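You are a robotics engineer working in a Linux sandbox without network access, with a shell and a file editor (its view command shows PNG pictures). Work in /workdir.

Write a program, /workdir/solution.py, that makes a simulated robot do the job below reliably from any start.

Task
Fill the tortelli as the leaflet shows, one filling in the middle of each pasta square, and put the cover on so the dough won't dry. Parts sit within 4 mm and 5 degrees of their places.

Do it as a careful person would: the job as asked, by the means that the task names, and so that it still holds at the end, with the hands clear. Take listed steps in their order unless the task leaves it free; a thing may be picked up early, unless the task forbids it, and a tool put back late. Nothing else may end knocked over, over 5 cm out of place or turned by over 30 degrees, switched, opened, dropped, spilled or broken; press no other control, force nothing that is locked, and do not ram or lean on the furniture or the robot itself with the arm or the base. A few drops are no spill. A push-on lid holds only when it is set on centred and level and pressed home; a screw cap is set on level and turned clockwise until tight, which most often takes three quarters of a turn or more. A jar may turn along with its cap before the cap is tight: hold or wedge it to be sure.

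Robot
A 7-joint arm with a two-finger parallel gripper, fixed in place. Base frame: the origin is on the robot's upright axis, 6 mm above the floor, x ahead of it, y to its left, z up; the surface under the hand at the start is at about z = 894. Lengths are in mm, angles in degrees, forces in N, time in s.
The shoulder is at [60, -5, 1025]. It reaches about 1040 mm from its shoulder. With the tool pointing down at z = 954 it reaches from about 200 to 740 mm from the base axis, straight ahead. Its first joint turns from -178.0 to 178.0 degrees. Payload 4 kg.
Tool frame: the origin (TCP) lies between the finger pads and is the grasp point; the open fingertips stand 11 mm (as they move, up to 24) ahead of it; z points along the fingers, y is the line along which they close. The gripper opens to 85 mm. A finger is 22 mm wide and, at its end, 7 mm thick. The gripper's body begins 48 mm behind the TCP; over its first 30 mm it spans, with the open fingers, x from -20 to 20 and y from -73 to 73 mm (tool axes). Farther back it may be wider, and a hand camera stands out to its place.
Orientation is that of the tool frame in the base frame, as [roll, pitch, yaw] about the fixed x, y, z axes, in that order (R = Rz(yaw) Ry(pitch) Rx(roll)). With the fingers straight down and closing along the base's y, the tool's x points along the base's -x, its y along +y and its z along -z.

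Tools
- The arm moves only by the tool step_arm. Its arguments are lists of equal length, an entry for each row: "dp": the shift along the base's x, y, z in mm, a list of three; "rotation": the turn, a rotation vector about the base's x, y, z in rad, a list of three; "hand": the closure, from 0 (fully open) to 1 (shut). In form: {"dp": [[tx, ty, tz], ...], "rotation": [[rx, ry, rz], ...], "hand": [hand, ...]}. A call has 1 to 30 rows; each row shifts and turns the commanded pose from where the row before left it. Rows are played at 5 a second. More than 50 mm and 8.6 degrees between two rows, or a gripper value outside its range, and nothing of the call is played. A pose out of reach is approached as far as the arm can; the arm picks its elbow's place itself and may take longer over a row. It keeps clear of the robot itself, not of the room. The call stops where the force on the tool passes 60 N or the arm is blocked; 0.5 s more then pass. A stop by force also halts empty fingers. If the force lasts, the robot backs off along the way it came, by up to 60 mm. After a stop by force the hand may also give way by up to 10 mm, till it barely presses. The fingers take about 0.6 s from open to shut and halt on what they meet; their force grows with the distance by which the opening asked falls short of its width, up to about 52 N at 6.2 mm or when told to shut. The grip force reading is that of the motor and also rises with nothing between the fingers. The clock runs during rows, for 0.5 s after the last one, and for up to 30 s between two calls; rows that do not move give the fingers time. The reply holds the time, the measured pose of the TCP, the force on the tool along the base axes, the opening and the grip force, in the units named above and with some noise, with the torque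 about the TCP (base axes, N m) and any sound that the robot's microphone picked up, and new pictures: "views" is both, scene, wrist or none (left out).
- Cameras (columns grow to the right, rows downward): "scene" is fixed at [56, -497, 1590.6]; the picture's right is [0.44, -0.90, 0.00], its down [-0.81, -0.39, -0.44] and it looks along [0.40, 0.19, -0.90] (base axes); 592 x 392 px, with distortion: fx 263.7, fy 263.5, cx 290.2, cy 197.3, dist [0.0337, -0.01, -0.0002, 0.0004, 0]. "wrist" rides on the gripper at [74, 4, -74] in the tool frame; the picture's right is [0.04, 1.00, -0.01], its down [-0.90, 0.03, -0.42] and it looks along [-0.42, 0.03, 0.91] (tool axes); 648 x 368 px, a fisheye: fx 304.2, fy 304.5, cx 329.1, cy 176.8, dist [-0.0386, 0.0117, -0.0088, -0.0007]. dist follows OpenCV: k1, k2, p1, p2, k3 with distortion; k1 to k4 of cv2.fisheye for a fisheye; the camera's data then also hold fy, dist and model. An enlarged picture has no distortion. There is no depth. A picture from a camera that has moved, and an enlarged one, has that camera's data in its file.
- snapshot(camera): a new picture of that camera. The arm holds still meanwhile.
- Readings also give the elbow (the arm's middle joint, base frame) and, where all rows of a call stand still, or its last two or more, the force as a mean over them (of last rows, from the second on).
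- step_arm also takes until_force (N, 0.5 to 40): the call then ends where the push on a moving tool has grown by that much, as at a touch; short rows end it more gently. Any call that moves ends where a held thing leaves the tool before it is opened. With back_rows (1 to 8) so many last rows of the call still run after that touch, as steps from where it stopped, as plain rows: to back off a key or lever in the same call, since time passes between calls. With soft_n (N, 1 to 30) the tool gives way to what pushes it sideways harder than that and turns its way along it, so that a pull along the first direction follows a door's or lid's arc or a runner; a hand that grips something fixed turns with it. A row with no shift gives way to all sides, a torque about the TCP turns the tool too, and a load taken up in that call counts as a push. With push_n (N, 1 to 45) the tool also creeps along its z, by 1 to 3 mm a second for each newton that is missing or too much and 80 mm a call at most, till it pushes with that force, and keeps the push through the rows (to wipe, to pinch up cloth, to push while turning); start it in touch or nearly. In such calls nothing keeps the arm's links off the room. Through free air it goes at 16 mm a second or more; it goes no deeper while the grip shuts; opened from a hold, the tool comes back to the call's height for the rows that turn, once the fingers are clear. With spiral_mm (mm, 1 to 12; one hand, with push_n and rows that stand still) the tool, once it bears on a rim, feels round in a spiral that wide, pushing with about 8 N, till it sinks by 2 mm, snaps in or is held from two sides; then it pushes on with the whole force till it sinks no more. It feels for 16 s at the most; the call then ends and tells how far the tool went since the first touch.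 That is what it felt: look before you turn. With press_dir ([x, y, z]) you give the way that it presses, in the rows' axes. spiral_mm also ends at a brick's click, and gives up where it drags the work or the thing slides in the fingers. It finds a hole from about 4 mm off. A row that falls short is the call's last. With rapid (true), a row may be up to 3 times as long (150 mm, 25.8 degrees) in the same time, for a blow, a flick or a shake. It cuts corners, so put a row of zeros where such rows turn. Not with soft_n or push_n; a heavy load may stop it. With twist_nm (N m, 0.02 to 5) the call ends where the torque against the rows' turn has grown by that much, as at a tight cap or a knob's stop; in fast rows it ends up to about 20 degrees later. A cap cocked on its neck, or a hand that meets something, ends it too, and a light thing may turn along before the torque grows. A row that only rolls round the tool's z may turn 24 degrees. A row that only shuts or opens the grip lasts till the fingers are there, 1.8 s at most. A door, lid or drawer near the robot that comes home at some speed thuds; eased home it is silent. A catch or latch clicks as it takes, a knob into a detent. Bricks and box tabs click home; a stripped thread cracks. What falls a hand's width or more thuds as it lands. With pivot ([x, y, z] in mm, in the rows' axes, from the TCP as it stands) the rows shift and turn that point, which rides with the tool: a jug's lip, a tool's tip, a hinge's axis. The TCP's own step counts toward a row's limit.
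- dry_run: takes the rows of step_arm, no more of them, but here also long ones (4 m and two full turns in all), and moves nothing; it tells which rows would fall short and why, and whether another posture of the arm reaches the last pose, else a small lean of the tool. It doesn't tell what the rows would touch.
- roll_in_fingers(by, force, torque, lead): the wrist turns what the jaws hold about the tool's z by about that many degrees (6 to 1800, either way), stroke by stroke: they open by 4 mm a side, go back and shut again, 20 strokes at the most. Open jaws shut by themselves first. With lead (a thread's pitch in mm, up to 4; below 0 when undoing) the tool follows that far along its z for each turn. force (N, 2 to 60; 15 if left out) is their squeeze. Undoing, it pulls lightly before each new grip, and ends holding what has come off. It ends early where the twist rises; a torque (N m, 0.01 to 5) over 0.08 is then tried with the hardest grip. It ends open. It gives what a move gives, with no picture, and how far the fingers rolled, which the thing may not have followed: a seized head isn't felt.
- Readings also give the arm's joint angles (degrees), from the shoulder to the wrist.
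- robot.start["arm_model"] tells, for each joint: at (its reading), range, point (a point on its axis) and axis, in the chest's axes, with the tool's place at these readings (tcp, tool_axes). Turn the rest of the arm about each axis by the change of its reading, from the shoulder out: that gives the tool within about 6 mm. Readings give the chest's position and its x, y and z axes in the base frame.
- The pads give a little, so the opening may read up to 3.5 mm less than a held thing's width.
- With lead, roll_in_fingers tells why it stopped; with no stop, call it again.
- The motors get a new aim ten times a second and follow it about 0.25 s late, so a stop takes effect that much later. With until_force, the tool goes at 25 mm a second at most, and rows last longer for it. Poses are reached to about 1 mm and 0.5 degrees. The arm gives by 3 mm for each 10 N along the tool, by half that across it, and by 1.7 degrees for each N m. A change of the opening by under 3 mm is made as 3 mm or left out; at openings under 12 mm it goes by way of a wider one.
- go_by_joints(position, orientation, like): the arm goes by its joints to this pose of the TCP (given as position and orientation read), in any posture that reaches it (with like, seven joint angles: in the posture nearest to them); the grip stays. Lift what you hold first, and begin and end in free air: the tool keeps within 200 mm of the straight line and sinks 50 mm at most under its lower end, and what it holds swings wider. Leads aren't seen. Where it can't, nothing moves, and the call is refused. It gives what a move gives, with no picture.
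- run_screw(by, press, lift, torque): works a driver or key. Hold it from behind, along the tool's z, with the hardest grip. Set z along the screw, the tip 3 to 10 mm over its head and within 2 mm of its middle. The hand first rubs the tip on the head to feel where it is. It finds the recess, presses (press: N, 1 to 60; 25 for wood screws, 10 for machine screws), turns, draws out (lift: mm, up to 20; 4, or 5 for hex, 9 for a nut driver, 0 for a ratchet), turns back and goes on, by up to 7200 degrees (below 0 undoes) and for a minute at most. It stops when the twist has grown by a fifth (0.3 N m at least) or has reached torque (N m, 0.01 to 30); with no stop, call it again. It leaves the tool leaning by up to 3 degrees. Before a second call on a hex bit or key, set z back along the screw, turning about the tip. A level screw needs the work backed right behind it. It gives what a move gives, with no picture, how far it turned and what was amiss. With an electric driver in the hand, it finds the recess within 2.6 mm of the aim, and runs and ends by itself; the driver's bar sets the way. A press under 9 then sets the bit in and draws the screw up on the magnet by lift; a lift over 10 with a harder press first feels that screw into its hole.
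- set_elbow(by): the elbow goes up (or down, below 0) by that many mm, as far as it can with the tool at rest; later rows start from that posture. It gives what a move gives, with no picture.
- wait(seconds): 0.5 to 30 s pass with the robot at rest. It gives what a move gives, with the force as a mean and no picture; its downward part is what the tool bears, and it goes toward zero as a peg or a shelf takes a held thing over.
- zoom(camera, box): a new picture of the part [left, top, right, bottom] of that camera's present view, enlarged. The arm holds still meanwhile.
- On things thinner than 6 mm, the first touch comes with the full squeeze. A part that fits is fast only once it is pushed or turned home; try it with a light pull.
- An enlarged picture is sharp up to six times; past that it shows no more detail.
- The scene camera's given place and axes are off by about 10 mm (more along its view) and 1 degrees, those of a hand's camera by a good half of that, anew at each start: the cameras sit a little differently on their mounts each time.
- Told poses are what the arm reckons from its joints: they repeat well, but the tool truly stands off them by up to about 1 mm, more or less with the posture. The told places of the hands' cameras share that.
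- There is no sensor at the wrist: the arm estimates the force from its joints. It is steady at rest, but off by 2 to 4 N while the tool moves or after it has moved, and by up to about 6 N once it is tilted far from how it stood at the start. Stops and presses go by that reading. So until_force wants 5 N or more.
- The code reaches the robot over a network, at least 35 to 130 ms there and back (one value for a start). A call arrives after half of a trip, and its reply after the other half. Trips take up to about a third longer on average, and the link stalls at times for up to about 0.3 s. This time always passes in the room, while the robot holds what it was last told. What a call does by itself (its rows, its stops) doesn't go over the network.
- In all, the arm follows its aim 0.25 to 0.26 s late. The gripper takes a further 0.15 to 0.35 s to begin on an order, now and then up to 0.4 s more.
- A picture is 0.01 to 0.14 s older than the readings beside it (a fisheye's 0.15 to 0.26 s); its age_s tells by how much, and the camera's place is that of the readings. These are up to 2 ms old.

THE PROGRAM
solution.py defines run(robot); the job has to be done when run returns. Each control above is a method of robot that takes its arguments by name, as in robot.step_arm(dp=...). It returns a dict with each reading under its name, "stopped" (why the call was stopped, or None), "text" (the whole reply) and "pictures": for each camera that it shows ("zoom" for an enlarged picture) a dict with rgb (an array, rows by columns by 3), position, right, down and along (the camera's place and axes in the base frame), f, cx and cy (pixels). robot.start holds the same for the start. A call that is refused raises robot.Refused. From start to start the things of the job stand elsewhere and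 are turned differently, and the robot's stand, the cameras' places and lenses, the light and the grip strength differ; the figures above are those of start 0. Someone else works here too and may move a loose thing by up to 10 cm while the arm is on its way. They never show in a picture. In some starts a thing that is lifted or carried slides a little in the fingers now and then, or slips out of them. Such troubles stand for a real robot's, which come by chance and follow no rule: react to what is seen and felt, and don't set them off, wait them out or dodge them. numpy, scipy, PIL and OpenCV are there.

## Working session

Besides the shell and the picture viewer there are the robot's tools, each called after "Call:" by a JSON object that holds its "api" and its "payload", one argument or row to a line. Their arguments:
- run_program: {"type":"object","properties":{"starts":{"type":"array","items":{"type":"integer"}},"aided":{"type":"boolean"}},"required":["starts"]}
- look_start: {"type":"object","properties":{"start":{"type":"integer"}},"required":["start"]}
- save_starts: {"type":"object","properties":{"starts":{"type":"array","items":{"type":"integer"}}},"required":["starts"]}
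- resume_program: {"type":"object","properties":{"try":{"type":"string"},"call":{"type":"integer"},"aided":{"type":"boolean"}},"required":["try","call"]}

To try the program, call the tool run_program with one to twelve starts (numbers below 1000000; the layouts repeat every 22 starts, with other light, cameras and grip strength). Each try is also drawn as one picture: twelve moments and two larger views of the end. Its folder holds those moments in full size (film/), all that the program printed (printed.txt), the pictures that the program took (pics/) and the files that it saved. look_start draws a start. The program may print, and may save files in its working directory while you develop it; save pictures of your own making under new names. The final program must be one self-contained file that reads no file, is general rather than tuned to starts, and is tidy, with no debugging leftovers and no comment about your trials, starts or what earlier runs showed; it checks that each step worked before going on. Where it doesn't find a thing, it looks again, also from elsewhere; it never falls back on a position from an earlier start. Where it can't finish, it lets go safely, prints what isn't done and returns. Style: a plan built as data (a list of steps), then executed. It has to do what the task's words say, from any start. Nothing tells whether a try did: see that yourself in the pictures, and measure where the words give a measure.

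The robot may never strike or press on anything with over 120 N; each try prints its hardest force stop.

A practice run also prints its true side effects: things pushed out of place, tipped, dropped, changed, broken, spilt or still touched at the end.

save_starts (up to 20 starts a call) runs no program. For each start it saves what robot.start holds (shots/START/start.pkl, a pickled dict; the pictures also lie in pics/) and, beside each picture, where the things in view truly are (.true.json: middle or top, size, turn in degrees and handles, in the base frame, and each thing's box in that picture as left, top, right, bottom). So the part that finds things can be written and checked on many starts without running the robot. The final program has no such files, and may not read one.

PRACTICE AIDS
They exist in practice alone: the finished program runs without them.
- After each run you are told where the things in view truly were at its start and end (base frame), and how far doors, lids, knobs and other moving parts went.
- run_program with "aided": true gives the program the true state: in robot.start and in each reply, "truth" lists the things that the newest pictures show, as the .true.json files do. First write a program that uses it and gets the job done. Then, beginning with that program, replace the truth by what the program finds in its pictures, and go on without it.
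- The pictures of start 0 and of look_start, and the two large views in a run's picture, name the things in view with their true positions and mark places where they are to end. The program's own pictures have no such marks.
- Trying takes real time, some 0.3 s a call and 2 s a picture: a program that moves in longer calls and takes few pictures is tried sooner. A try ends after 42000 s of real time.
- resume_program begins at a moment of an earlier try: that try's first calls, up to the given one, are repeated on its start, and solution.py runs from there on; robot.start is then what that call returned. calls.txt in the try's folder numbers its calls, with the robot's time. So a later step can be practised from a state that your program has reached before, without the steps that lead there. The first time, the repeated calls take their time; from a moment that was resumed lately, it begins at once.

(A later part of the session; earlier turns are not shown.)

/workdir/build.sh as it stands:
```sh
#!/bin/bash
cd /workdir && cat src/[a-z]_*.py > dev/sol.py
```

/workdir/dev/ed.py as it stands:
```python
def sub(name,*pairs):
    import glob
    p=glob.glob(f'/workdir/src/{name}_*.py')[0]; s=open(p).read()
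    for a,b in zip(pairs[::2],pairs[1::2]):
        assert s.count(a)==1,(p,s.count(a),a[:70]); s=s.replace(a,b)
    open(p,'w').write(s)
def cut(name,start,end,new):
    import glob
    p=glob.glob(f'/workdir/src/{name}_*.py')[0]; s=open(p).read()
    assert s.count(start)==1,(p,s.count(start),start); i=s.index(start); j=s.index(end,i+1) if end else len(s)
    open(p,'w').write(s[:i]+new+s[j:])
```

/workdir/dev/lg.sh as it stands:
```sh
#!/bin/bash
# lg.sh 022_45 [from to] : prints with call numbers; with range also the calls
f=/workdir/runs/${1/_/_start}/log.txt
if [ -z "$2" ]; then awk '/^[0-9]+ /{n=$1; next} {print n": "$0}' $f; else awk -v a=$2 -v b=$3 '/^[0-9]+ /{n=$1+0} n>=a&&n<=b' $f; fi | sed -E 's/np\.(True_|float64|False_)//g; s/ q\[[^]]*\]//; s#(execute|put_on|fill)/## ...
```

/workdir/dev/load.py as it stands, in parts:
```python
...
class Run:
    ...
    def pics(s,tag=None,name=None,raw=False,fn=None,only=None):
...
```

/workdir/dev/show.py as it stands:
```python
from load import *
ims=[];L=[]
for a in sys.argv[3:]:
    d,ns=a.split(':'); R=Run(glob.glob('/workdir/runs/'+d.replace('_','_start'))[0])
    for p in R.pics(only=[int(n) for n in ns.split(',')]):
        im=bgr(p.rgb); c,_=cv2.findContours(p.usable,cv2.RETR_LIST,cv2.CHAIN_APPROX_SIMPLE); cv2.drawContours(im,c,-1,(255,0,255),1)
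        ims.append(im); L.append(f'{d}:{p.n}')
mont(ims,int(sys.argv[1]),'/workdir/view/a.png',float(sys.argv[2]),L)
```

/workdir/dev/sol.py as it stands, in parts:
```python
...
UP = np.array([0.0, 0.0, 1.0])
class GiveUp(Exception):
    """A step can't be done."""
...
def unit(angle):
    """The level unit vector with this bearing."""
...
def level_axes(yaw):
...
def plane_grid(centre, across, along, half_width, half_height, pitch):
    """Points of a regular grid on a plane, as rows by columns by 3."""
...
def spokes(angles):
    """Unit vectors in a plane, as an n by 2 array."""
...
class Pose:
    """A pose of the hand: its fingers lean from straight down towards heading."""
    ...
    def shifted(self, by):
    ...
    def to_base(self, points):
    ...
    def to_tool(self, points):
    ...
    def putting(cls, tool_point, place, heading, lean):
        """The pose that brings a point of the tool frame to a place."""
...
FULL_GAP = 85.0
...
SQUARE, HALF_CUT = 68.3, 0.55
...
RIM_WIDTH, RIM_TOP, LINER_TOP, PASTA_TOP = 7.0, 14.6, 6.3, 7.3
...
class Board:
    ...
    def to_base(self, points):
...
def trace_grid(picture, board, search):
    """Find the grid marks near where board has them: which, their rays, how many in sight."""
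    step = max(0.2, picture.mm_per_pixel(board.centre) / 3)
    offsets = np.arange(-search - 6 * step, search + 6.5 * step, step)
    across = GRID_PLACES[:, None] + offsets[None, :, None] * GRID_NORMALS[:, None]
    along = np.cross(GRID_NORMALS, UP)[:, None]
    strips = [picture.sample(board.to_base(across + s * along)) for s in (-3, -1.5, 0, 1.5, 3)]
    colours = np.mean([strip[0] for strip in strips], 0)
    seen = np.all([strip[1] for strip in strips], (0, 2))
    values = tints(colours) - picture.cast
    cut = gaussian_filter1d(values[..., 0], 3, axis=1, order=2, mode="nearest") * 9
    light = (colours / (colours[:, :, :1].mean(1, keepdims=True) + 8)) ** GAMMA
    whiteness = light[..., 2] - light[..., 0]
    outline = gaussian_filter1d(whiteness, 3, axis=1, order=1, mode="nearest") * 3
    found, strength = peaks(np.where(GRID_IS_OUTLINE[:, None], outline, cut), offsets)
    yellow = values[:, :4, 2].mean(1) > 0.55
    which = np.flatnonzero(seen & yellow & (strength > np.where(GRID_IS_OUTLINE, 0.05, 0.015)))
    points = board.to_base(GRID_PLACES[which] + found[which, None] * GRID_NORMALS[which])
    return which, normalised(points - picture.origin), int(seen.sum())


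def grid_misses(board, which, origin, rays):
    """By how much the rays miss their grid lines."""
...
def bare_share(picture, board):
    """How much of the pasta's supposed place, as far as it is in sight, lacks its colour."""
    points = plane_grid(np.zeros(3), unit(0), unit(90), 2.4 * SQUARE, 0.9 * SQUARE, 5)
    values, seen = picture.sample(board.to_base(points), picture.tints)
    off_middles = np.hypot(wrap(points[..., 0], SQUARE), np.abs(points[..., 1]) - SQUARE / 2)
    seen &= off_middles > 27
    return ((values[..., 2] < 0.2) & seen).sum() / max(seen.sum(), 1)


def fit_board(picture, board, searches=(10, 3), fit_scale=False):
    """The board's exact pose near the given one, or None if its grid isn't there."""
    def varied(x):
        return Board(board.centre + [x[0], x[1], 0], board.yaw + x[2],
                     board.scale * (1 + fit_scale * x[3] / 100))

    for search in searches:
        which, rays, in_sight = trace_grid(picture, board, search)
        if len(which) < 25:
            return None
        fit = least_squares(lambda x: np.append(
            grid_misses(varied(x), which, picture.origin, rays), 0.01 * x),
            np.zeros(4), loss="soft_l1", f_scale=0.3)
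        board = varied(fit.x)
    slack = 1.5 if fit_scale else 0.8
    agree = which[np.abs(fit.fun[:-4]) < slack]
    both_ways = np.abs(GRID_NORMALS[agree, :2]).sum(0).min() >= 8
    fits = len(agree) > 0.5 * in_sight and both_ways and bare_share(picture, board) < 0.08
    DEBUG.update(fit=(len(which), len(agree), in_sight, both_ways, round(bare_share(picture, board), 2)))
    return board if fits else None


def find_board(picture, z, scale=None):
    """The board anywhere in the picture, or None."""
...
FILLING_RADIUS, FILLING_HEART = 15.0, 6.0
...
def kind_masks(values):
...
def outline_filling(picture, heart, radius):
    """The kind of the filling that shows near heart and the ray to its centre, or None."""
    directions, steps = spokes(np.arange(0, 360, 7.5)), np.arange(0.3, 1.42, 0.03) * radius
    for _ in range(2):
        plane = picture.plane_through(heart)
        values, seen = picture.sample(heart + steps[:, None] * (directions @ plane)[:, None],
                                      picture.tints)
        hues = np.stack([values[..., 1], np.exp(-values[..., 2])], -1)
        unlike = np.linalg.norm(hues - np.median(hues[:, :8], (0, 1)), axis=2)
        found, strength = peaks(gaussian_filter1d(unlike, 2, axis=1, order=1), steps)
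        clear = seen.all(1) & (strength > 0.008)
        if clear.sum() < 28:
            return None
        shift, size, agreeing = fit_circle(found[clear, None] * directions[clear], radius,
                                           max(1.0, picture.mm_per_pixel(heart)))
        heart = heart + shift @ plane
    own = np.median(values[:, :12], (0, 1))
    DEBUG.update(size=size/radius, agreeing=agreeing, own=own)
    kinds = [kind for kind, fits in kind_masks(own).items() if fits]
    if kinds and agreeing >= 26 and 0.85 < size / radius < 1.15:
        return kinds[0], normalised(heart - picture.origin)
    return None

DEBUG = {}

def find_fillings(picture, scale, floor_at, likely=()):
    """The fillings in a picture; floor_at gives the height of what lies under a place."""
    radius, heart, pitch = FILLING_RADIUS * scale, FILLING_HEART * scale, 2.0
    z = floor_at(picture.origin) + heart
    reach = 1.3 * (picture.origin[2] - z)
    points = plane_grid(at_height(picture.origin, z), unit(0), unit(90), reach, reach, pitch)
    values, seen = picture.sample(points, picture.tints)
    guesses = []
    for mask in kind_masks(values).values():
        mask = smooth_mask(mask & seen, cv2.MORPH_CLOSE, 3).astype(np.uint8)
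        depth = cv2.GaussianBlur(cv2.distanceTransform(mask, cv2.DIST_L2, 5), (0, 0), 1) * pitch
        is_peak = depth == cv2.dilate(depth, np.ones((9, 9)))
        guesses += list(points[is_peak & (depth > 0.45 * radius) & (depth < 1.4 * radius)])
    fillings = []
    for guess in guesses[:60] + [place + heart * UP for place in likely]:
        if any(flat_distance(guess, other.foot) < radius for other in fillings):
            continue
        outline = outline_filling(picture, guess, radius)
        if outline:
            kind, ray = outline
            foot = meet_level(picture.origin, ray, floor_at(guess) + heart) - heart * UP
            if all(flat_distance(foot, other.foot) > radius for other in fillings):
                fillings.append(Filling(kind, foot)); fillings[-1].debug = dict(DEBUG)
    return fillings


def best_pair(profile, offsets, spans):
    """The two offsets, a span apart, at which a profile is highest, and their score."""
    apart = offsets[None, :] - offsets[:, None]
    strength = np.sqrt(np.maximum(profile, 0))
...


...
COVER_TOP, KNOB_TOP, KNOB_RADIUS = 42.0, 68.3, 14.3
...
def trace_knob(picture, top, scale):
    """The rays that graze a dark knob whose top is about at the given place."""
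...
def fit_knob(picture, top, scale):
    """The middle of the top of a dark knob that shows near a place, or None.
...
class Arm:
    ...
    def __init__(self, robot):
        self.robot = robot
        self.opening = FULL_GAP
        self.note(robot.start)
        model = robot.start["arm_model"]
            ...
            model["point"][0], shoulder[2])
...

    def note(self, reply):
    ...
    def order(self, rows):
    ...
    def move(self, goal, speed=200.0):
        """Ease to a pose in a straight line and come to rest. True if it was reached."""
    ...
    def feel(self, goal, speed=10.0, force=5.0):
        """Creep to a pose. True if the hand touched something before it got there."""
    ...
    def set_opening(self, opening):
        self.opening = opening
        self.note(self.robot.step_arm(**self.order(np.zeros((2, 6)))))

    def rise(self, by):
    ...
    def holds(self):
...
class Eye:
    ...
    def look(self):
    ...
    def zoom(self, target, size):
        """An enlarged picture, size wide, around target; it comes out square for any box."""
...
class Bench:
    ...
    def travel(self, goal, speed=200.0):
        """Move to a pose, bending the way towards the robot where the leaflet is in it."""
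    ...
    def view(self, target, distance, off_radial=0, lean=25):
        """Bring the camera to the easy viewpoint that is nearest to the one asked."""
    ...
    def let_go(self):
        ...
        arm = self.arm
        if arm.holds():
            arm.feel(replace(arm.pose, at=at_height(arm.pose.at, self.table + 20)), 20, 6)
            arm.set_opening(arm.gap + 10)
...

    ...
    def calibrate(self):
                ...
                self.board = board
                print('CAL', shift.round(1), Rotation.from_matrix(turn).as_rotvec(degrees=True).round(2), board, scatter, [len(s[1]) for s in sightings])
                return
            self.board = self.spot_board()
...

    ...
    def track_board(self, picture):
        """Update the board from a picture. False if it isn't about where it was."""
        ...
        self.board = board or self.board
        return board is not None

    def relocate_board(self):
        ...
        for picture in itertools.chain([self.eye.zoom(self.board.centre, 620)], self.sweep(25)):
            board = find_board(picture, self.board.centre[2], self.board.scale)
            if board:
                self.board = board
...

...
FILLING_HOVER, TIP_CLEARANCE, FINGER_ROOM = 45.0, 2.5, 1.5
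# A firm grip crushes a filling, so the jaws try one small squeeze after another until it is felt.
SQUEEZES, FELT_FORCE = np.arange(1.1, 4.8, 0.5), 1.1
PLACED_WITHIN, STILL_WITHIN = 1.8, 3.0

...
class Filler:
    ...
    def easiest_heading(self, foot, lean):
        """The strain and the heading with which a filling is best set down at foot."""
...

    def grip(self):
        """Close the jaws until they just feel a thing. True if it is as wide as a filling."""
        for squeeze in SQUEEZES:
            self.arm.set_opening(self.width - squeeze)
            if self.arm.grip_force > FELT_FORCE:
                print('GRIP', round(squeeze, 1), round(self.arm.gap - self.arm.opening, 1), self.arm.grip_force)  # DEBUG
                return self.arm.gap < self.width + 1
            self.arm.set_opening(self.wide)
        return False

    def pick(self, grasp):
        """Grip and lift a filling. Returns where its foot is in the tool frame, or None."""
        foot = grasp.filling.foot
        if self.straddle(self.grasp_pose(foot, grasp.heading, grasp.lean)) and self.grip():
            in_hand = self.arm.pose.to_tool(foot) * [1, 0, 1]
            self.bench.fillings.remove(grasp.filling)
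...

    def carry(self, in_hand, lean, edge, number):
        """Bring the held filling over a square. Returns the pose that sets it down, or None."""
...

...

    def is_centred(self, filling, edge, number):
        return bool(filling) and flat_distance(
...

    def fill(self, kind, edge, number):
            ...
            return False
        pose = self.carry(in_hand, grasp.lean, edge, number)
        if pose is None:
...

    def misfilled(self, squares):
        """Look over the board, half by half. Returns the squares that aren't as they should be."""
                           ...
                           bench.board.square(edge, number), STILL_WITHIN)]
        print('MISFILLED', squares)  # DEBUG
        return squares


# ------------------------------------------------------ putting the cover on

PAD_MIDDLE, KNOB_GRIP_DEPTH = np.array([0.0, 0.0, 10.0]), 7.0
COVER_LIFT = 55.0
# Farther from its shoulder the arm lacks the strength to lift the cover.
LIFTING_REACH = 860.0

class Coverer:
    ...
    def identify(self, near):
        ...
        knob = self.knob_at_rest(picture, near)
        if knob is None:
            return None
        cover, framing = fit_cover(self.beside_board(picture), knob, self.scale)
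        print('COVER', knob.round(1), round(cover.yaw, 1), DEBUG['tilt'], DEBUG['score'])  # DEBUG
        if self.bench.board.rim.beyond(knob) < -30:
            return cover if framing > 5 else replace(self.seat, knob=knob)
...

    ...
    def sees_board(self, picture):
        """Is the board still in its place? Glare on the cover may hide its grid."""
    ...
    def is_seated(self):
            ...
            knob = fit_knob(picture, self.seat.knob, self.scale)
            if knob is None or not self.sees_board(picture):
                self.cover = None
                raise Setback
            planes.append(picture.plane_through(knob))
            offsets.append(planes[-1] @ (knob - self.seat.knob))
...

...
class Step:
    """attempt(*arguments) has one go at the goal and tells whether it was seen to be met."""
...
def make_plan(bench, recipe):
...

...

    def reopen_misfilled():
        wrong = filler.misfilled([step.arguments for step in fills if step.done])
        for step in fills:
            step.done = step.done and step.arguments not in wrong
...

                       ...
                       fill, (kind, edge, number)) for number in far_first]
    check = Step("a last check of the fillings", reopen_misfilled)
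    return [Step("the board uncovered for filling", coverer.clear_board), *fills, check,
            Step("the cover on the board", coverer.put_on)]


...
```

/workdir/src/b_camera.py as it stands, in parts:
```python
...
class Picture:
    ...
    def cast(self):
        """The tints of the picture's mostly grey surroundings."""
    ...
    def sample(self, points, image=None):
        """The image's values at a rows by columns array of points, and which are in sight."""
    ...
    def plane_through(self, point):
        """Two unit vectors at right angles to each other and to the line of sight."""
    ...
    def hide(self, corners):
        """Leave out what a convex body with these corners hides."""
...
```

View /workdir/view/a.png

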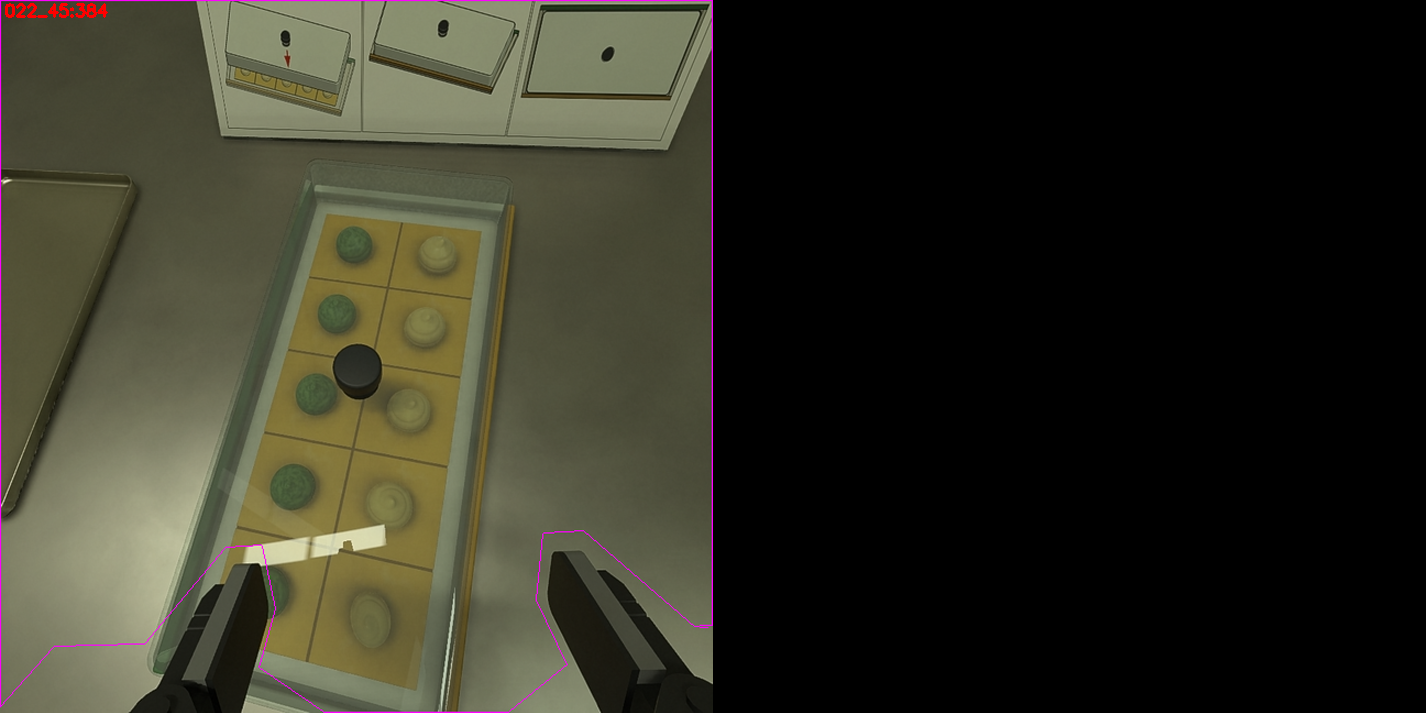

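```bash
cd /workdir/dev && python - <<'E'
from load import *
R=Run('/workdir/runs/022_start45'); b=R.board
print([(round(85*(1-c['kw']['hand'][0]),2),c['reply']['finger_gap'],c['reply']['grip_force']) for c in R.calls[177:184:2]])
seat=b.to_base([0,0,LINER_TOP+KNOB_TOP-PASTA_TOP])
for p in R.pics(fn='is_seated')[:4]:
    sol.DEBUG.clear(); k=fit_knob(p,seat,b.scale); print(p.n,k is not None and (k-seat).round(1),sol.DEBUG.get('knob'),len(trace_knob(p,seat,b.scale)),fit_board(p,b) is not None)
    m=seat-11*UP; d=spokes([0,90,180,270])@p.plane_through(m); print(p.sample(m+np.array([3,8,24,28])[:,None]*d[:,None])[0].round().astype(int).tolist())
E
./lg.sh 022_47 | grep -vE 'HOVER|SIGHT|GRIP |PLACED \[|KNOB' | head -50
```

```text
[(29.07, 29.7, 0.1), (28.57, 28.7, 1.1), (28.07, 28.7, 0.9), (27.57, 27.6, 0.0)]
384 [ 0.2 -0.7 -0.8] (np.int64(72), 72) 72 False
[[[47, 49, 41], [48, 50, 42], [106, 101, 57], [113, 104, 55]], [[44, 46, 38], [41, 44, 37], [116, 105, 53], [93, 86, 49]], [[45, 47, 39], [44, 47, 38], [128, 114, 53], [131, 116, 53]], [[49, 51, 43], [50, 51, 44], [124, 110, 55], [129, 117, 65]]]
470 [ 2.4 -0.8  2.6] (np.int64(72), 72) 72 False
[[[53, 55, 47], [55, 56, 48], [106, 105, 60], [118, 109, 59]], [[51, 52, 44], [47, 48, 41], [123, 111, 55], [102, 94, 54]], [[53, 55, 46], [50, 52, 44], [129, 116, 56], [133, 118, 55]], [[56, 58, 49], [33, 30, 16], [131, 117, 58], [132, 118, 62]]]
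618 [ 2.3 -0.1  2.4] (np.int64(72), 72) 72 False
[[[54, 55, 47], [54, 56, 48], [102, 101, 58], [117, 109, 60]], [[51, 53, 44], [45, 48, 40], [125, 111, 57], [102, 94, 53]], [[52, 54, 45], [51, 53, 44], [127, 114, 55], [132, 117, 54]], [[55, 57, 48], [32, 28, 15], [128, 115, 58], [131, 116, 62]]]
701 [-0.4 -0.6 -0.5] (np.int64(72), 72) 72 False
[[[53, 56, 47], [53, 55, 46], [122, 115, 64], [126, 115, 61]], [[50, 52, 44], [45, 49, 41], [127, 115, 59], [101, 94, 56]], [[51, 53, 45], [51, 53, 45], [142, 126, 59], [145, 128, 59]], [[55, 56, 48], [67, 68, 59], [139, 125, 63], [139, 125, 65]]]
16: CAL [4.9 3.2 4.1] [-0.26  0.08  0.31] Board(centre=array([ 568.30263587, -423.46700561,  899.18546562]), yaw=(-69.1662329
27: GRASP chickpea green 5 [ 679.5 -111.7  896.1] 0 20 0 8
75: TROUBLE the square can't be reached
83: GRASP chickpea green 5 [ 641.6 -148.5  896.1] 0 20 0 8
133: TROUBLE the square can't be reached
141: GRASP chickpea green 4 [623.3 -81.3 896.1] 0 10 0 4
156: GRASP chickpea green 3 [ 585.9 -129.   896.1] 0 0 0 0
168: GRASP chickpea green 2 [549.1 -98.7 896.1] 35 0 0 4
172: GRASP chickpea green 2 [551.  -94.3 896.1] 25 0 0 2
189: GRASP chickpea green 1 [ 527.  -121.6  896.1] 50 0 0 5
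204: GRASP spinach ochre 5 [ 728.3 -114.2  896.1] 0 15 0 8
217: GRASP spinach ochre 4 [ 697.8 -185.4  896.1] 80 5 0 10
232: GRASP spinach ochre 3 [489.4 -82.6 896.1] 0 0 0 0
247: GRASP spinach ochre 2 [554.4 -46.1 896.1] -10 0 0 2
260: GRASP spinach ochre 1 [496.2 -27.2 896.1] -15 0 0 2
279: MISFILLED [('chickpea', 'green', 1)]
341: TROUBLE no filling of that kind is to be seen
403: TROUBLE no filling of that kind is to be seen
415: COVER [ 691.5 -745.8  958. ] 173.8 [ 0.6 -0.2] 21.6
417: COVER [ 693.  -746.2  958. ] 174.4 [0.5 0.5] 19.1
426: DOWN [ 0.2 -0.1 -0.3] 0.01
439: COVER [ 471.5 -727.7  958. ] 173.9 [ 0.6 -0.1] 33.0
441: COVER [ 472.8 -728.2  958. ] 173.9 [0.  0.4] 33.7
460: COVER [ 473.4 -721.5  958. ] 173.6 [ 0.5 -0.1] 32.3
462: COVER [ 474.3 -722.3  958. ] 173.7 [0.4 0.2] 34.3
466: MISFILLED []
474: HAND [ 0.  -0.   0.1] 0.0 [0.4 0.3] 9.2 (40, 40, 90, , (0.0)) fix [  0.9   0.4 -55.1] -0.25
476: DOWN [-1.   0.1  4.5] 0.05
477: DOWN [-0.4 -0.   3.8] 0.05
483: SEAT [-0.3 -0.3  2.4]
491: HAND [ 0.2 -0.3 -0.2] -0.01 [0.8 0.6] 11.0 (77, 77, 180, , (0.05)) fix [ -0.7  -1.1 -54.4] -0.03
493: DOWN [ 0.3 -0.9  3.6] 0.08
494: DOWN [-0.1 -0.   3.3] -0.06
500: SEAT [-0.6 -0.5  3.2]
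508: HAND [-0.  -0.5 -0.1] -0.31 [0.2 0.6] 11.7 (35, 35, 96, , (0.0)) fix [ -0.6  -0.5 -54.8] 0.41
510: DOWN [ 0.1 -0.4  3.9] 0.09
511: DOWN [ 0.3 -0.5  3.7] -0.01
517: SEAT [ 0.3 -1.1  2.1]
525: HAND [ 0.9 -0.7 -0.3] -0.59 [0.3 0.7] 11.5 (35, 35, 97, , (0.0)) fix [ -1.    0.1 -54.5] 0.59
527: DOWN [-0.5 -0.8  3.4] -0.09
528: DOWN [-0.4  0.   3.1] -0.19
544: COVER [ 568.  -421.9  971.2] 111.4 [-2.1 -1.7] 9.8
546: COVER [ 568.1 -422.5  969.7] 111.2 [-0.2 -1.2] 9.9
555: DOWN [ 0.   0.  -0.1] 0.02
568: COVER [ 473.6 -722.7  958. ] 173.3 [ 0.6 -0.1] 32.4
570: COVER [ 474.6 -724.   958. ] 173.5 [0.3 0.2] 34.8
574: MISFILLED []
582: HAND [-0.  -0.1 -0.3] -0.03 [0.6 0.1] 9.4 (45, 45, 89, , (0.0)) fix [ -0.    1.  -55.3] -0.07
584: DOWN [-0.1 -0.2  3.9] 0.08
585: DOWN [ 0.1 -0.5  3.4] 0.08
```

```bash
cd /workdir/dev && W=130 ./lg.sh 022_47 34 52; python - <<'E'
from load import *
for run,ns in (('022_start45',[384,470]),('022_start47',[36,37,38,39,40,41,491,508,532])):
    R=Run('/workdir/runs/'+run); b=R.board
    for p in R.pics(only=ns):
        sol.DEBUG.clear(); r=fit_board(p,b); pts=plane_grid(np.zeros(3),unit(0),unit(90),2.4*SQUARE,.9*SQUARE,5); v,ok=p.sample(b.to_base(pts),p.tints)
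        print(p.n,p.stack[-2],r is not None,sol.DEBUG.get('fit'),round(bare_share(p,b),2),p.cast.round(2),np.percentile(v[ok][:,2],[5,25,50,90]).round(2))
E
```

```text
34 pick/grip/set_opening t48.2 p[676.1,-110.3,925.0] F[-0.8,-0.1,-1.1] g28.8 
GRIP 1.6 0.4 2.6
35 pick/rise/move t49.6 p[675.5,-110.8,970.3] F[-1.2,-2.4,-1.7] g28.8 
36 carry/travel/move t52.8 p[643.0,-532.1,973.7] F[-1.1,-0.1,-1.4] g28.8 
37 carry/look
38 view/travel/move t55.2 p[518.5,-358.2,1126.0] F[-0.7,-0.8,-1.7] g28.8 
39 carry/relocate_board/zoom
40 relocate_board/overlook/swing/turn_joints t56.7 p[426.2,-303.7,1174.3] F[0.3,-0.1,-1.2] g28.8 
41 carry/relocate_board/overlook/rest t57.8 p[426.8,-303.8,1174.4] F[0.1,-0.4,-1.7] g28.8 
42 carry/relocate_board/look
43 relocate_board/overlook/swing/turn_joints t59.9 p[520.8,-119.5,1174.4] F[-0.5,-0.8,-1.5] g28.8 
44 carry/relocate_board/overlook/rest t60.9 p[520.7,-119.9,1174.6] F[-0.5,-0.9,-1.5] g28.8 
45 carry/relocate_board/look
46 carry/travel/move t64.4 p[641.8,-532.1,971.9] F[-0.4,-1.0,-1.5] g28.8 
47 carry/look
48 view/travel/move t66.9 p[517.5,-358.7,1127.7] F[-1.5,-1.3,-0.5] g28.8 
49 carry/relocate_board/zoom
50 relocate_board/overlook/swing/turn_joints t68.4 p[425.9,-302.9,1174.5] F[-1.6,-0.2,-1.9] g28.8 
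51 carry/relocate_board/overlook/rest t69.4 p[426.5,-303.3,1174.2] F[-1.1,-0.8,-2.3] g28.8 
52 carry/relocate_board/look
384 is_seated False None 0.09 [ 4.56 -0.01  0.24] [0.05 0.27 0.41 0.51]
470 is_seated False None 0.1 [ 4.6  -0.01  0.24] [0.03 0.27 0.41 0.51]
37 carry False None 0.0 [ 4.71 -0.51 -0.4 ] [0.39 0.64 0.84 1.02]
39 relocate_board True (152, 152, 168, np.True_, np.float64(0.0)) 0.0 [ 4.73 -0.46 -0.37] [0.49 1.13 1.24 1.46]
491 line_up False None 0.13 [ 4.69 -0.47 -0.37] [-0.06  0.28  0.42  0.57]
508 line_up False (35, 35, 106, np.True_, np.float64(0.13)) 0.13 [ 4.6  -0.47 -0.37] [-0.05  0.28  0.43  0.57]
532 is_seated False (74, 74, 179, np.True_, np.float64(0.05)) 0.05 [ 4.61 -0.46 -0.36] [0.07 0.31 0.43 0.59]
```

```bash
cd /workdir/dev && python show.py 3 0.8 022_47:37,39,532
```

```text
(no output)
```

View /workdir/view/a.png

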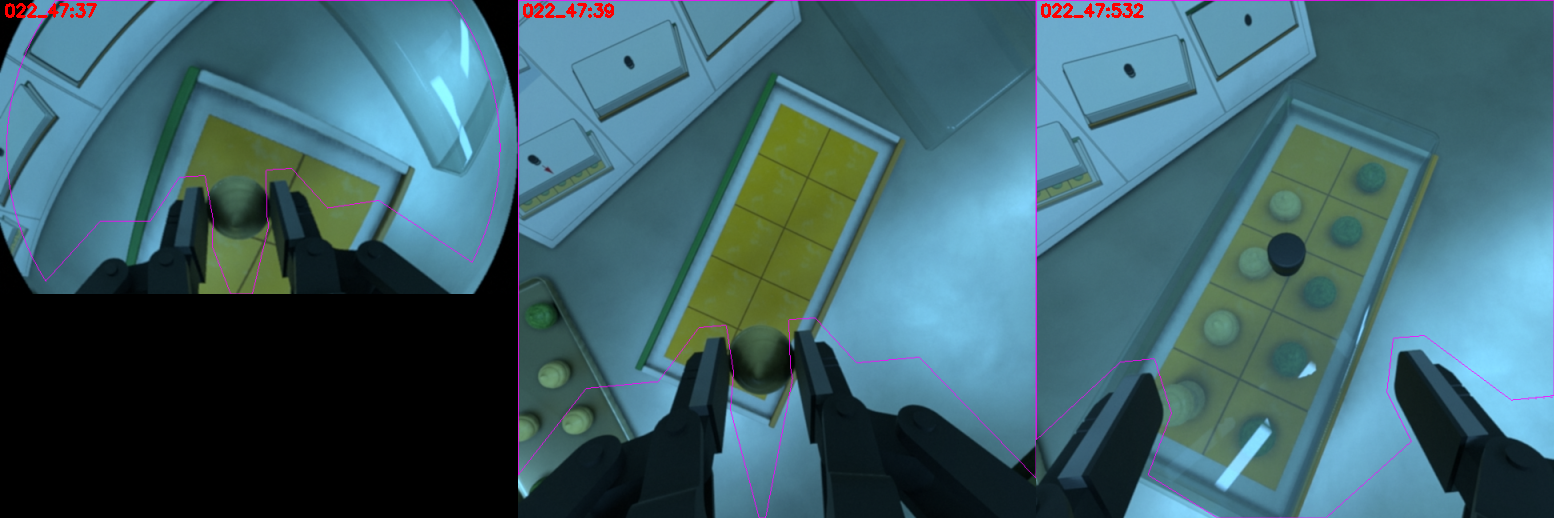

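```bash
cd /workdir/dev && python - <<'E'
from ed import *
sub('c','.mean(1) > 0.55\n','.mean(1) > 0.27\n',
'''    return ((values[..., 2] < 0.2) & seen).sum() / max(seen.sum(), 1)
''','''    return ((values[..., 2] < 0.15) & (values[..., 1] > -0.07) & seen).sum() / max(seen.sum(), 1)


def board_is_there(picture, board):
    """Does as much of the grid as is in sight lie where it should?"""
    which, rays, in_sight = trace_grid(picture, board, 5)
    agreeing = (np.abs(grid_misses(board, which, picture.origin, rays)) < 1.5).sum()
    return agreeing >= max(8, 0.3 * in_sight, 0.85 * len(which)) and bare_share(picture, board) < 0.1
''')
sub('e','''def best_pair(''','''def disc_tints(picture, heart, radius):
    """The tints that show within a radius of a point, as far as they are in sight."""
    disc = np.linspace(0.3, 1, 4)[:, None, None] * radius * spokes(np.arange(0, 360, 20))
    values, seen = picture.sample(heart + disc @ picture.plane_through(heart), picture.tints)
    return values[seen]


def shows_filling(picture, kind, heart):
    fitting = kind_masks(disc_tints(picture, heart, 0.6 * FILLING_RADIUS))[kind]
    return fitting.sum() > 0.5 * len(fitting)


def shows_pasta(picture, foot):
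    """Is the middle of a square as yellow as the pasta around it? This tells under the cover too."""
    middle, around = (disc_tints(picture, foot + FILLING_HEART * UP, share * FILLING_RADIUS)[:, 2]
                      for share in (0.7, 2.0))
    if len(middle) < 50 or len(around) < 50:
        return False
    pasta = np.percentile(around, 80)
    return pasta > 0.25 and np.mean(middle > 0.85 * pasta) > 0.25


def best_pair(''')
sub('g','''        self.note(self.robot.step_arm(**self.order(np.zeros((2, 6)))))
''','''        self.note(self.robot.step_arm(**self.order(np.zeros((1, 6)))))
        self.gripped_at = opening if self.holds() else None
''','''        self.opening = FULL_GAP
        self.note(robot.start)''','''        self.opening, self.gripped_at = FULL_GAP, None
        self.note(robot.start)''')
sub('h','''        if arm.holds():
            arm.feel(replace''','''        if arm.opening == arm.gripped_at:
            arm.feel(replace''','''        return board is not None
''','''        return board is not None or board_is_there(picture, self.board)
''','''            board = find_board(picture, self.board.centre[2], self.board.scale)
''','''            board = (fit_board(picture, self.board)
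                     or find_board(picture, self.board.centre[2], self.board.scale))
''')
cut('i','# A firm grip crushes','PLACED_WITHIN','''# Jaws that stand a millimetre short of the opening asked may press hard enough to crush a filling.
SAFE_SQUEEZE, FELT_FORCE = 0.8, 1.4
''')
cut('i','    def grip(self)','    def pick','''    def grip(self):
        """Close the jaws a little farther each time until they feel a thing as wide as a filling."""
        arm, gap = self.arm, self.width
        for closing in range(14):
            arm.set_opening(gap - SAFE_SQUEEZE)
            gap = arm.gap
            print('GRIP', round(self.width - arm.opening, 1), round(gap - arm.opening, 1), arm.grip_force)  # DEBUG
            if not self.width - 6 < gap < self.width + 1:
                break
            if arm.grip_force > FELT_FORCE - 0.06 * closing:
                return True
            arm.set_opening(self.width + 4)
        return False

''')
cut('i','    def carry(self','    def is_centred','''    def still_holds(self, kind, in_hand):
        """So light a grip may cease to be felt; then the camera tells."""
        heart = self.arm.pose.to_base(in_hand) + FILLING_HEART * UP
        return self.arm.holds() or shows_filling(self.eye.look(), kind, heart)

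    def carry(self, in_hand, kind, edge, number):
        """Bring the held filling over a square. Returns the pose that sets it down, or None."""
        bench, origin = self.bench, self.arm.pose
        for _ in range(4):
            square = bench.board.square(edge, number)
            heading = self.easiest_heading(square, origin.lean)[1]
            arrived = self.still_holds(kind, in_hand) and bench.travel(
                Pose.putting(in_hand, square + FILLING_HOVER * UP, heading, origin.lean))
            if not self.still_holds(kind, in_hand):
                return None
            if arrived:
                picture = self.eye.look()
                body = itertools.product((-16, 16), (-16, 16), (0, 12))
                picture.hide(self.arm.pose.to_base(in_hand) + list(body) @ level_axes(heading).T)
                if bench.track_board(picture) or relocated:
                    return Pose.putting(in_hand, bench.board.square(edge, number), heading,
                                        origin.lean)
                bench.relocate_board()
                relocated = True
        bench.travel(origin)
        raise GiveUp("the square can't be reached")

    def set_down(self, pose):
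        """Lower the held filling onto the pasta, without pressing it in, and let go."""
        self.arm.move(pose.shifted(9 * UP), 120)
        self.arm.feel(pose, 12, 6)
        self.arm.set_opening(self.wide)
        self.arm.rise(pose.at[2] + FILLING_HOVER - self.arm.pose.at[2])

''')
sub('i','bench, origin = self.bench, self.arm.pose\n','bench, origin, relocated = self.bench, self.arm.pose, False\n','self.carry(in_hand, grasp.lean, edge, number)','self.carry(in_hand, kind, edge, number)',
'''        print('MISFILLED', squares)  # DEBUG
        return squares
''','''        print('MISFILLED', squares)  # DEBUG
        return squares

    def lost_under_cover(self, squares):
        """Look through the cover. True if one of the squares has lost its filling meanwhile."""
        board = self.bench.board
        self.bench.view(board.centre, 340)
        picture = self.eye.zoom(board.centre, 520)
        return any(shows_pasta(picture, board.square(edge, number)) for _, edge, number in squares)
''')
sub('j','''            if knob is None or not self.sees_board(picture):
                self.cover = None
                raise Setback
''','''            if knob is None:
                self.cover = None
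                raise Setback
            self.bench.track_board(picture)
''')
sub('k','''    def reopen_misfilled():
        wrong = filler.misfilled([step.arguments for step in fills if step.done])
''','''    def filled_squares():
        return [step.arguments for step in fills if step.done]

    def look_through_cover():
        if filler.lost_under_cover(filled_squares()):
            print('UNDERCOVER')  # DEBUG
            raise Setback
        return True

    def reopen_misfilled():
        wrong = filler.misfilled(filled_squares())
''','"a last check of the fillings"','"a check of the fillings"','''            Step("the cover on the board", coverer.put_on)]''','''            Step("the cover on the board", coverer.put_on),
            Step("a check of the fillings under the cover", look_through_cover, tries_left=2)]''')
E
../build.sh; cat > t_held.py <<'E'
from load import *
for path in sorted(glob.glob('/workdir/runs/022_*'))+['/workdir/runs/013_start34']:
    R=Run(path); b=R.board; held=[];empty=[];tr=[];cov=[];bare=[];sb=[]
    for p in R.pics():
        if p.n>600: break
        F=[t for t in p.truth if 'frozen' in t['name']]
        if p.stack[-2]=='carry':
            t=min(F,key=lambda t:np.linalg.norm(t['centre']-p.pose.at)); heart=np.array(t['centre'])-5*UP; k=t['name'].split()[1]; tool=p.pose.to_tool(heart)
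            held.append(kind_masks(disc_tints(p,heart,9))[k].mean())
            p.hide(heart-6*UP+list(itertools.product((-16, 16), (-16, 16), (0, 12)))@level_axes(p.pose.heading).T); tr.append('F' if fit_board(p,b) else 'v' if board_is_there(p,b) else '-')
        elif p.stack[-3]=='approach' and held:
            empty.append(max(m.mean() for m in kind_masks(disc_tints(p,p.pose.to_base(tool),9)).values()))
        elif p.stack[-2] in('is_seated','line_up'):
            sb.append('F' if fit_board(p,b) else 'v' if board_is_there(p,b) else 'b' if bare_share(p,b)<.08 else '-')
            if p.stack[-2]=='is_seated':
                cov.append(sum(shows_pasta(p,b.square(e,n)) for e in('green','ochre') for n in range(1,6)))
                bare.append(sum(shows_pasta(p,b.square(e,n)+13*unit(b.yaw+90)) for e in('green','ochre') for n in range(1,6)))
    print(R.start_no,'held',np.round(sorted(held)[:3],2),'empty',np.round(sorted(empty)[-4:],2),''.join(tr),''.join(sb),np.array(cov),np.array(bare))
E
python t_held.py
```

```text
Traceback (most recent call last):
  File "/workdir/dev/t_held.py", line 7, in <module>
    if p.stack[-2]=='carry':
       ~~~~~~~^^^^
IndexError: list index out of range
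```

```bash
cd /workdir/dev && sed -i 's/if p.n>600: break/if p.n>600 or len(p.stack)<3: break/' t_held.py && python t_held.py
```

```text
44 held [1. 1. 1.] empty [0.29 0.31 0.32 1.  ] FFFFFFFFFF vFF [0 0] [5 0]
45 held [0.99 1.   1.  ] empty [0.29 0.64 0.67 0.82] FFFFFFFFFF -v-v [0 0] [5 5]
47 held [0.99 1.   1.  ] empty [0.24 0.28 0.39 0.47] vvvvvvvvFFFFFFFFF -FFvFFvFFFFFvFF [1 1 1 1 1 1 1 1 1 1] [4 1 4 2 4 1 4 1 4 1]
51 held [1. 1. 1.] empty [0.12 0.21 0.4  0.92] FFFFFFFFFF -FF [0 0] [2 0]
34 held [1. 1. 1.] empty [0.4  0.67 0.69 0.82] FFFFFFFFFF -FF [0 0] [8 0]
```

```bash
cd /workdir/dev && python - <<'E'
from ed import *
sub('e','fitting.sum() > 0.5 * len(fitting)','fitting.sum() > 0.8 * len(fitting)')
from load import *
for path in sorted(glob.glob('/workdir/runs/022_*'))+['/workdir/runs/013_start34']:
    R=Run(path); b=R.board; o=''
    for p in R.pics(fn='line_up')[:1]:
        knob=p.pose.to_base(PAD_MIDDLE)+7*UP; p.hide(knob + 18 * spokes(np.arange(0, 360, 45)) @ np.eye(2, 3)); w,_,n=trace_grid(p,b,5); o+=f'{len(w)}/{n} bare {bare_share(p,b):.2f} '
    for p in R.pics(fn='is_seated')[:2]:
        S=[b.square(e,n) for e in('green','ochre') for n in range(1,6)]
        o+=f"| {[int(sum(shows_pasta(p,s+d*unit(b.yaw+30)) for s in S)) for d in (0,4,10,16,24)]} "+' '.join('%.0f/%.0f'%(100*np.percentile(m[:,2],75),100*np.percentile(a[:,2],80)) for m,a in ([disc_tints(p,s+6*UP,r) for r in(10.5,30)] for s in S) if len(m)>50 and len(a)>50)
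    print(R.start_no,o)
E
```

```text
44 108/110 bare 0.02 | [0, 0, 0, 7, 9] 15/42 16/43 15/42 15/45 14/45 28/39 28/37 25/33 24/34 26/39| [0, 0, 0, 5, 10] 15/41 15/40 12/36 10/35 10/37 30/42 30/40 18/39 28/38 27/35
45 102/102 bare 0.00 | [0, 0, 1, 8, 9] 9/42 8/45 9/49 9/50 23/38 28/45 27/48 29/50 28/50| [0, 0, 1, 7, 9] 9/41 8/46 9/48 9/50 22/38 28/45 27/48 29/50 27/49
47 89/89 bare 0.00 | [1, 1, 1, 9, 10] 29/42 32/48 31/53 33/58 64/63 7/40 9/39 11/45 12/53 11/54| [1, 1, 1, 8, 10] 30/43 30/44 28/44 28/45 49/51 9/44 10/43 10/43 10/43 10/46
51 89/89 bare 0.00 | [0, 0, 0, 6, 9] 14/49 15/48 11/36 8/33 11/37 25/49 26/48 23/39 21/33 21/34| [0, 0, 0, 6, 10] 14/42 9/34 9/34 11/39 12/41 26/47 23/38 22/35 22/36 23/38
34 107/107 bare 0.02 | [0, 0, 0, 9, 9] 12/53 12/53 7/53 12/54 11/53 30/49 29/48 30/49 29/51| [0, 0, 0, 5, 10] 10/49 10/47 8/42 7/41 7/43 29/46 29/45 26/43 26/43 25/41
```

```bash
cd /workdir/dev && python - <<'E'
from ed import *
sub('e','0.85 * pasta','0.9 * pasta','    DEBUG.update(size=size/radius, agreeing=agreeing, own=own)\n','    DEBUG.update(size=size/radius, agreeing=agreeing, own=own)  # DEBUG\n','\nDEBUG = {}\n','\nDEBUG = {}  # DEBUG\n','; fillings[-1].debug = dict(DEBUG)','')
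sub('c','round(bare_share(picture, board), 2)))\n','round(bare_share(picture, board), 2)))  # DEBUG\n')
sub('h','[len(s[1]) for s in sightings])\n','[len(s[1]) for s in sightings])  # DEBUG\n')
E
cat > ../build.sh <<'E'
#!/bin/bash
cd /workdir && cat src/[a-z]_*.py > dev/sol.py && grep -v '# DEBUG' dev/sol.py > dev/final.py && python -m py_compile dev/final.py && ! grep -n DEBUG dev/final.py
E
../build.sh; grep -n 'print(' final.py; awk 'length>100{print FNR": "length}' final.py; cat ../solution.py
```

```text
702:    DEBUG.update(score=score)
1945:        print(f"Not done: the fillings and the cover ({trouble}).")
1951:            print(f"Not done: {step.goal} ({step.trouble}).")
1953:        print("Done: the tortelli are filled and covered.")
397: 101
657: 101
1471: 101
1681: 101
1779: 102
import sys; sys.path.insert(0,'/workdir/dev')
import sol,hook
def run(robot): hook.record(robot,sol.run)
```

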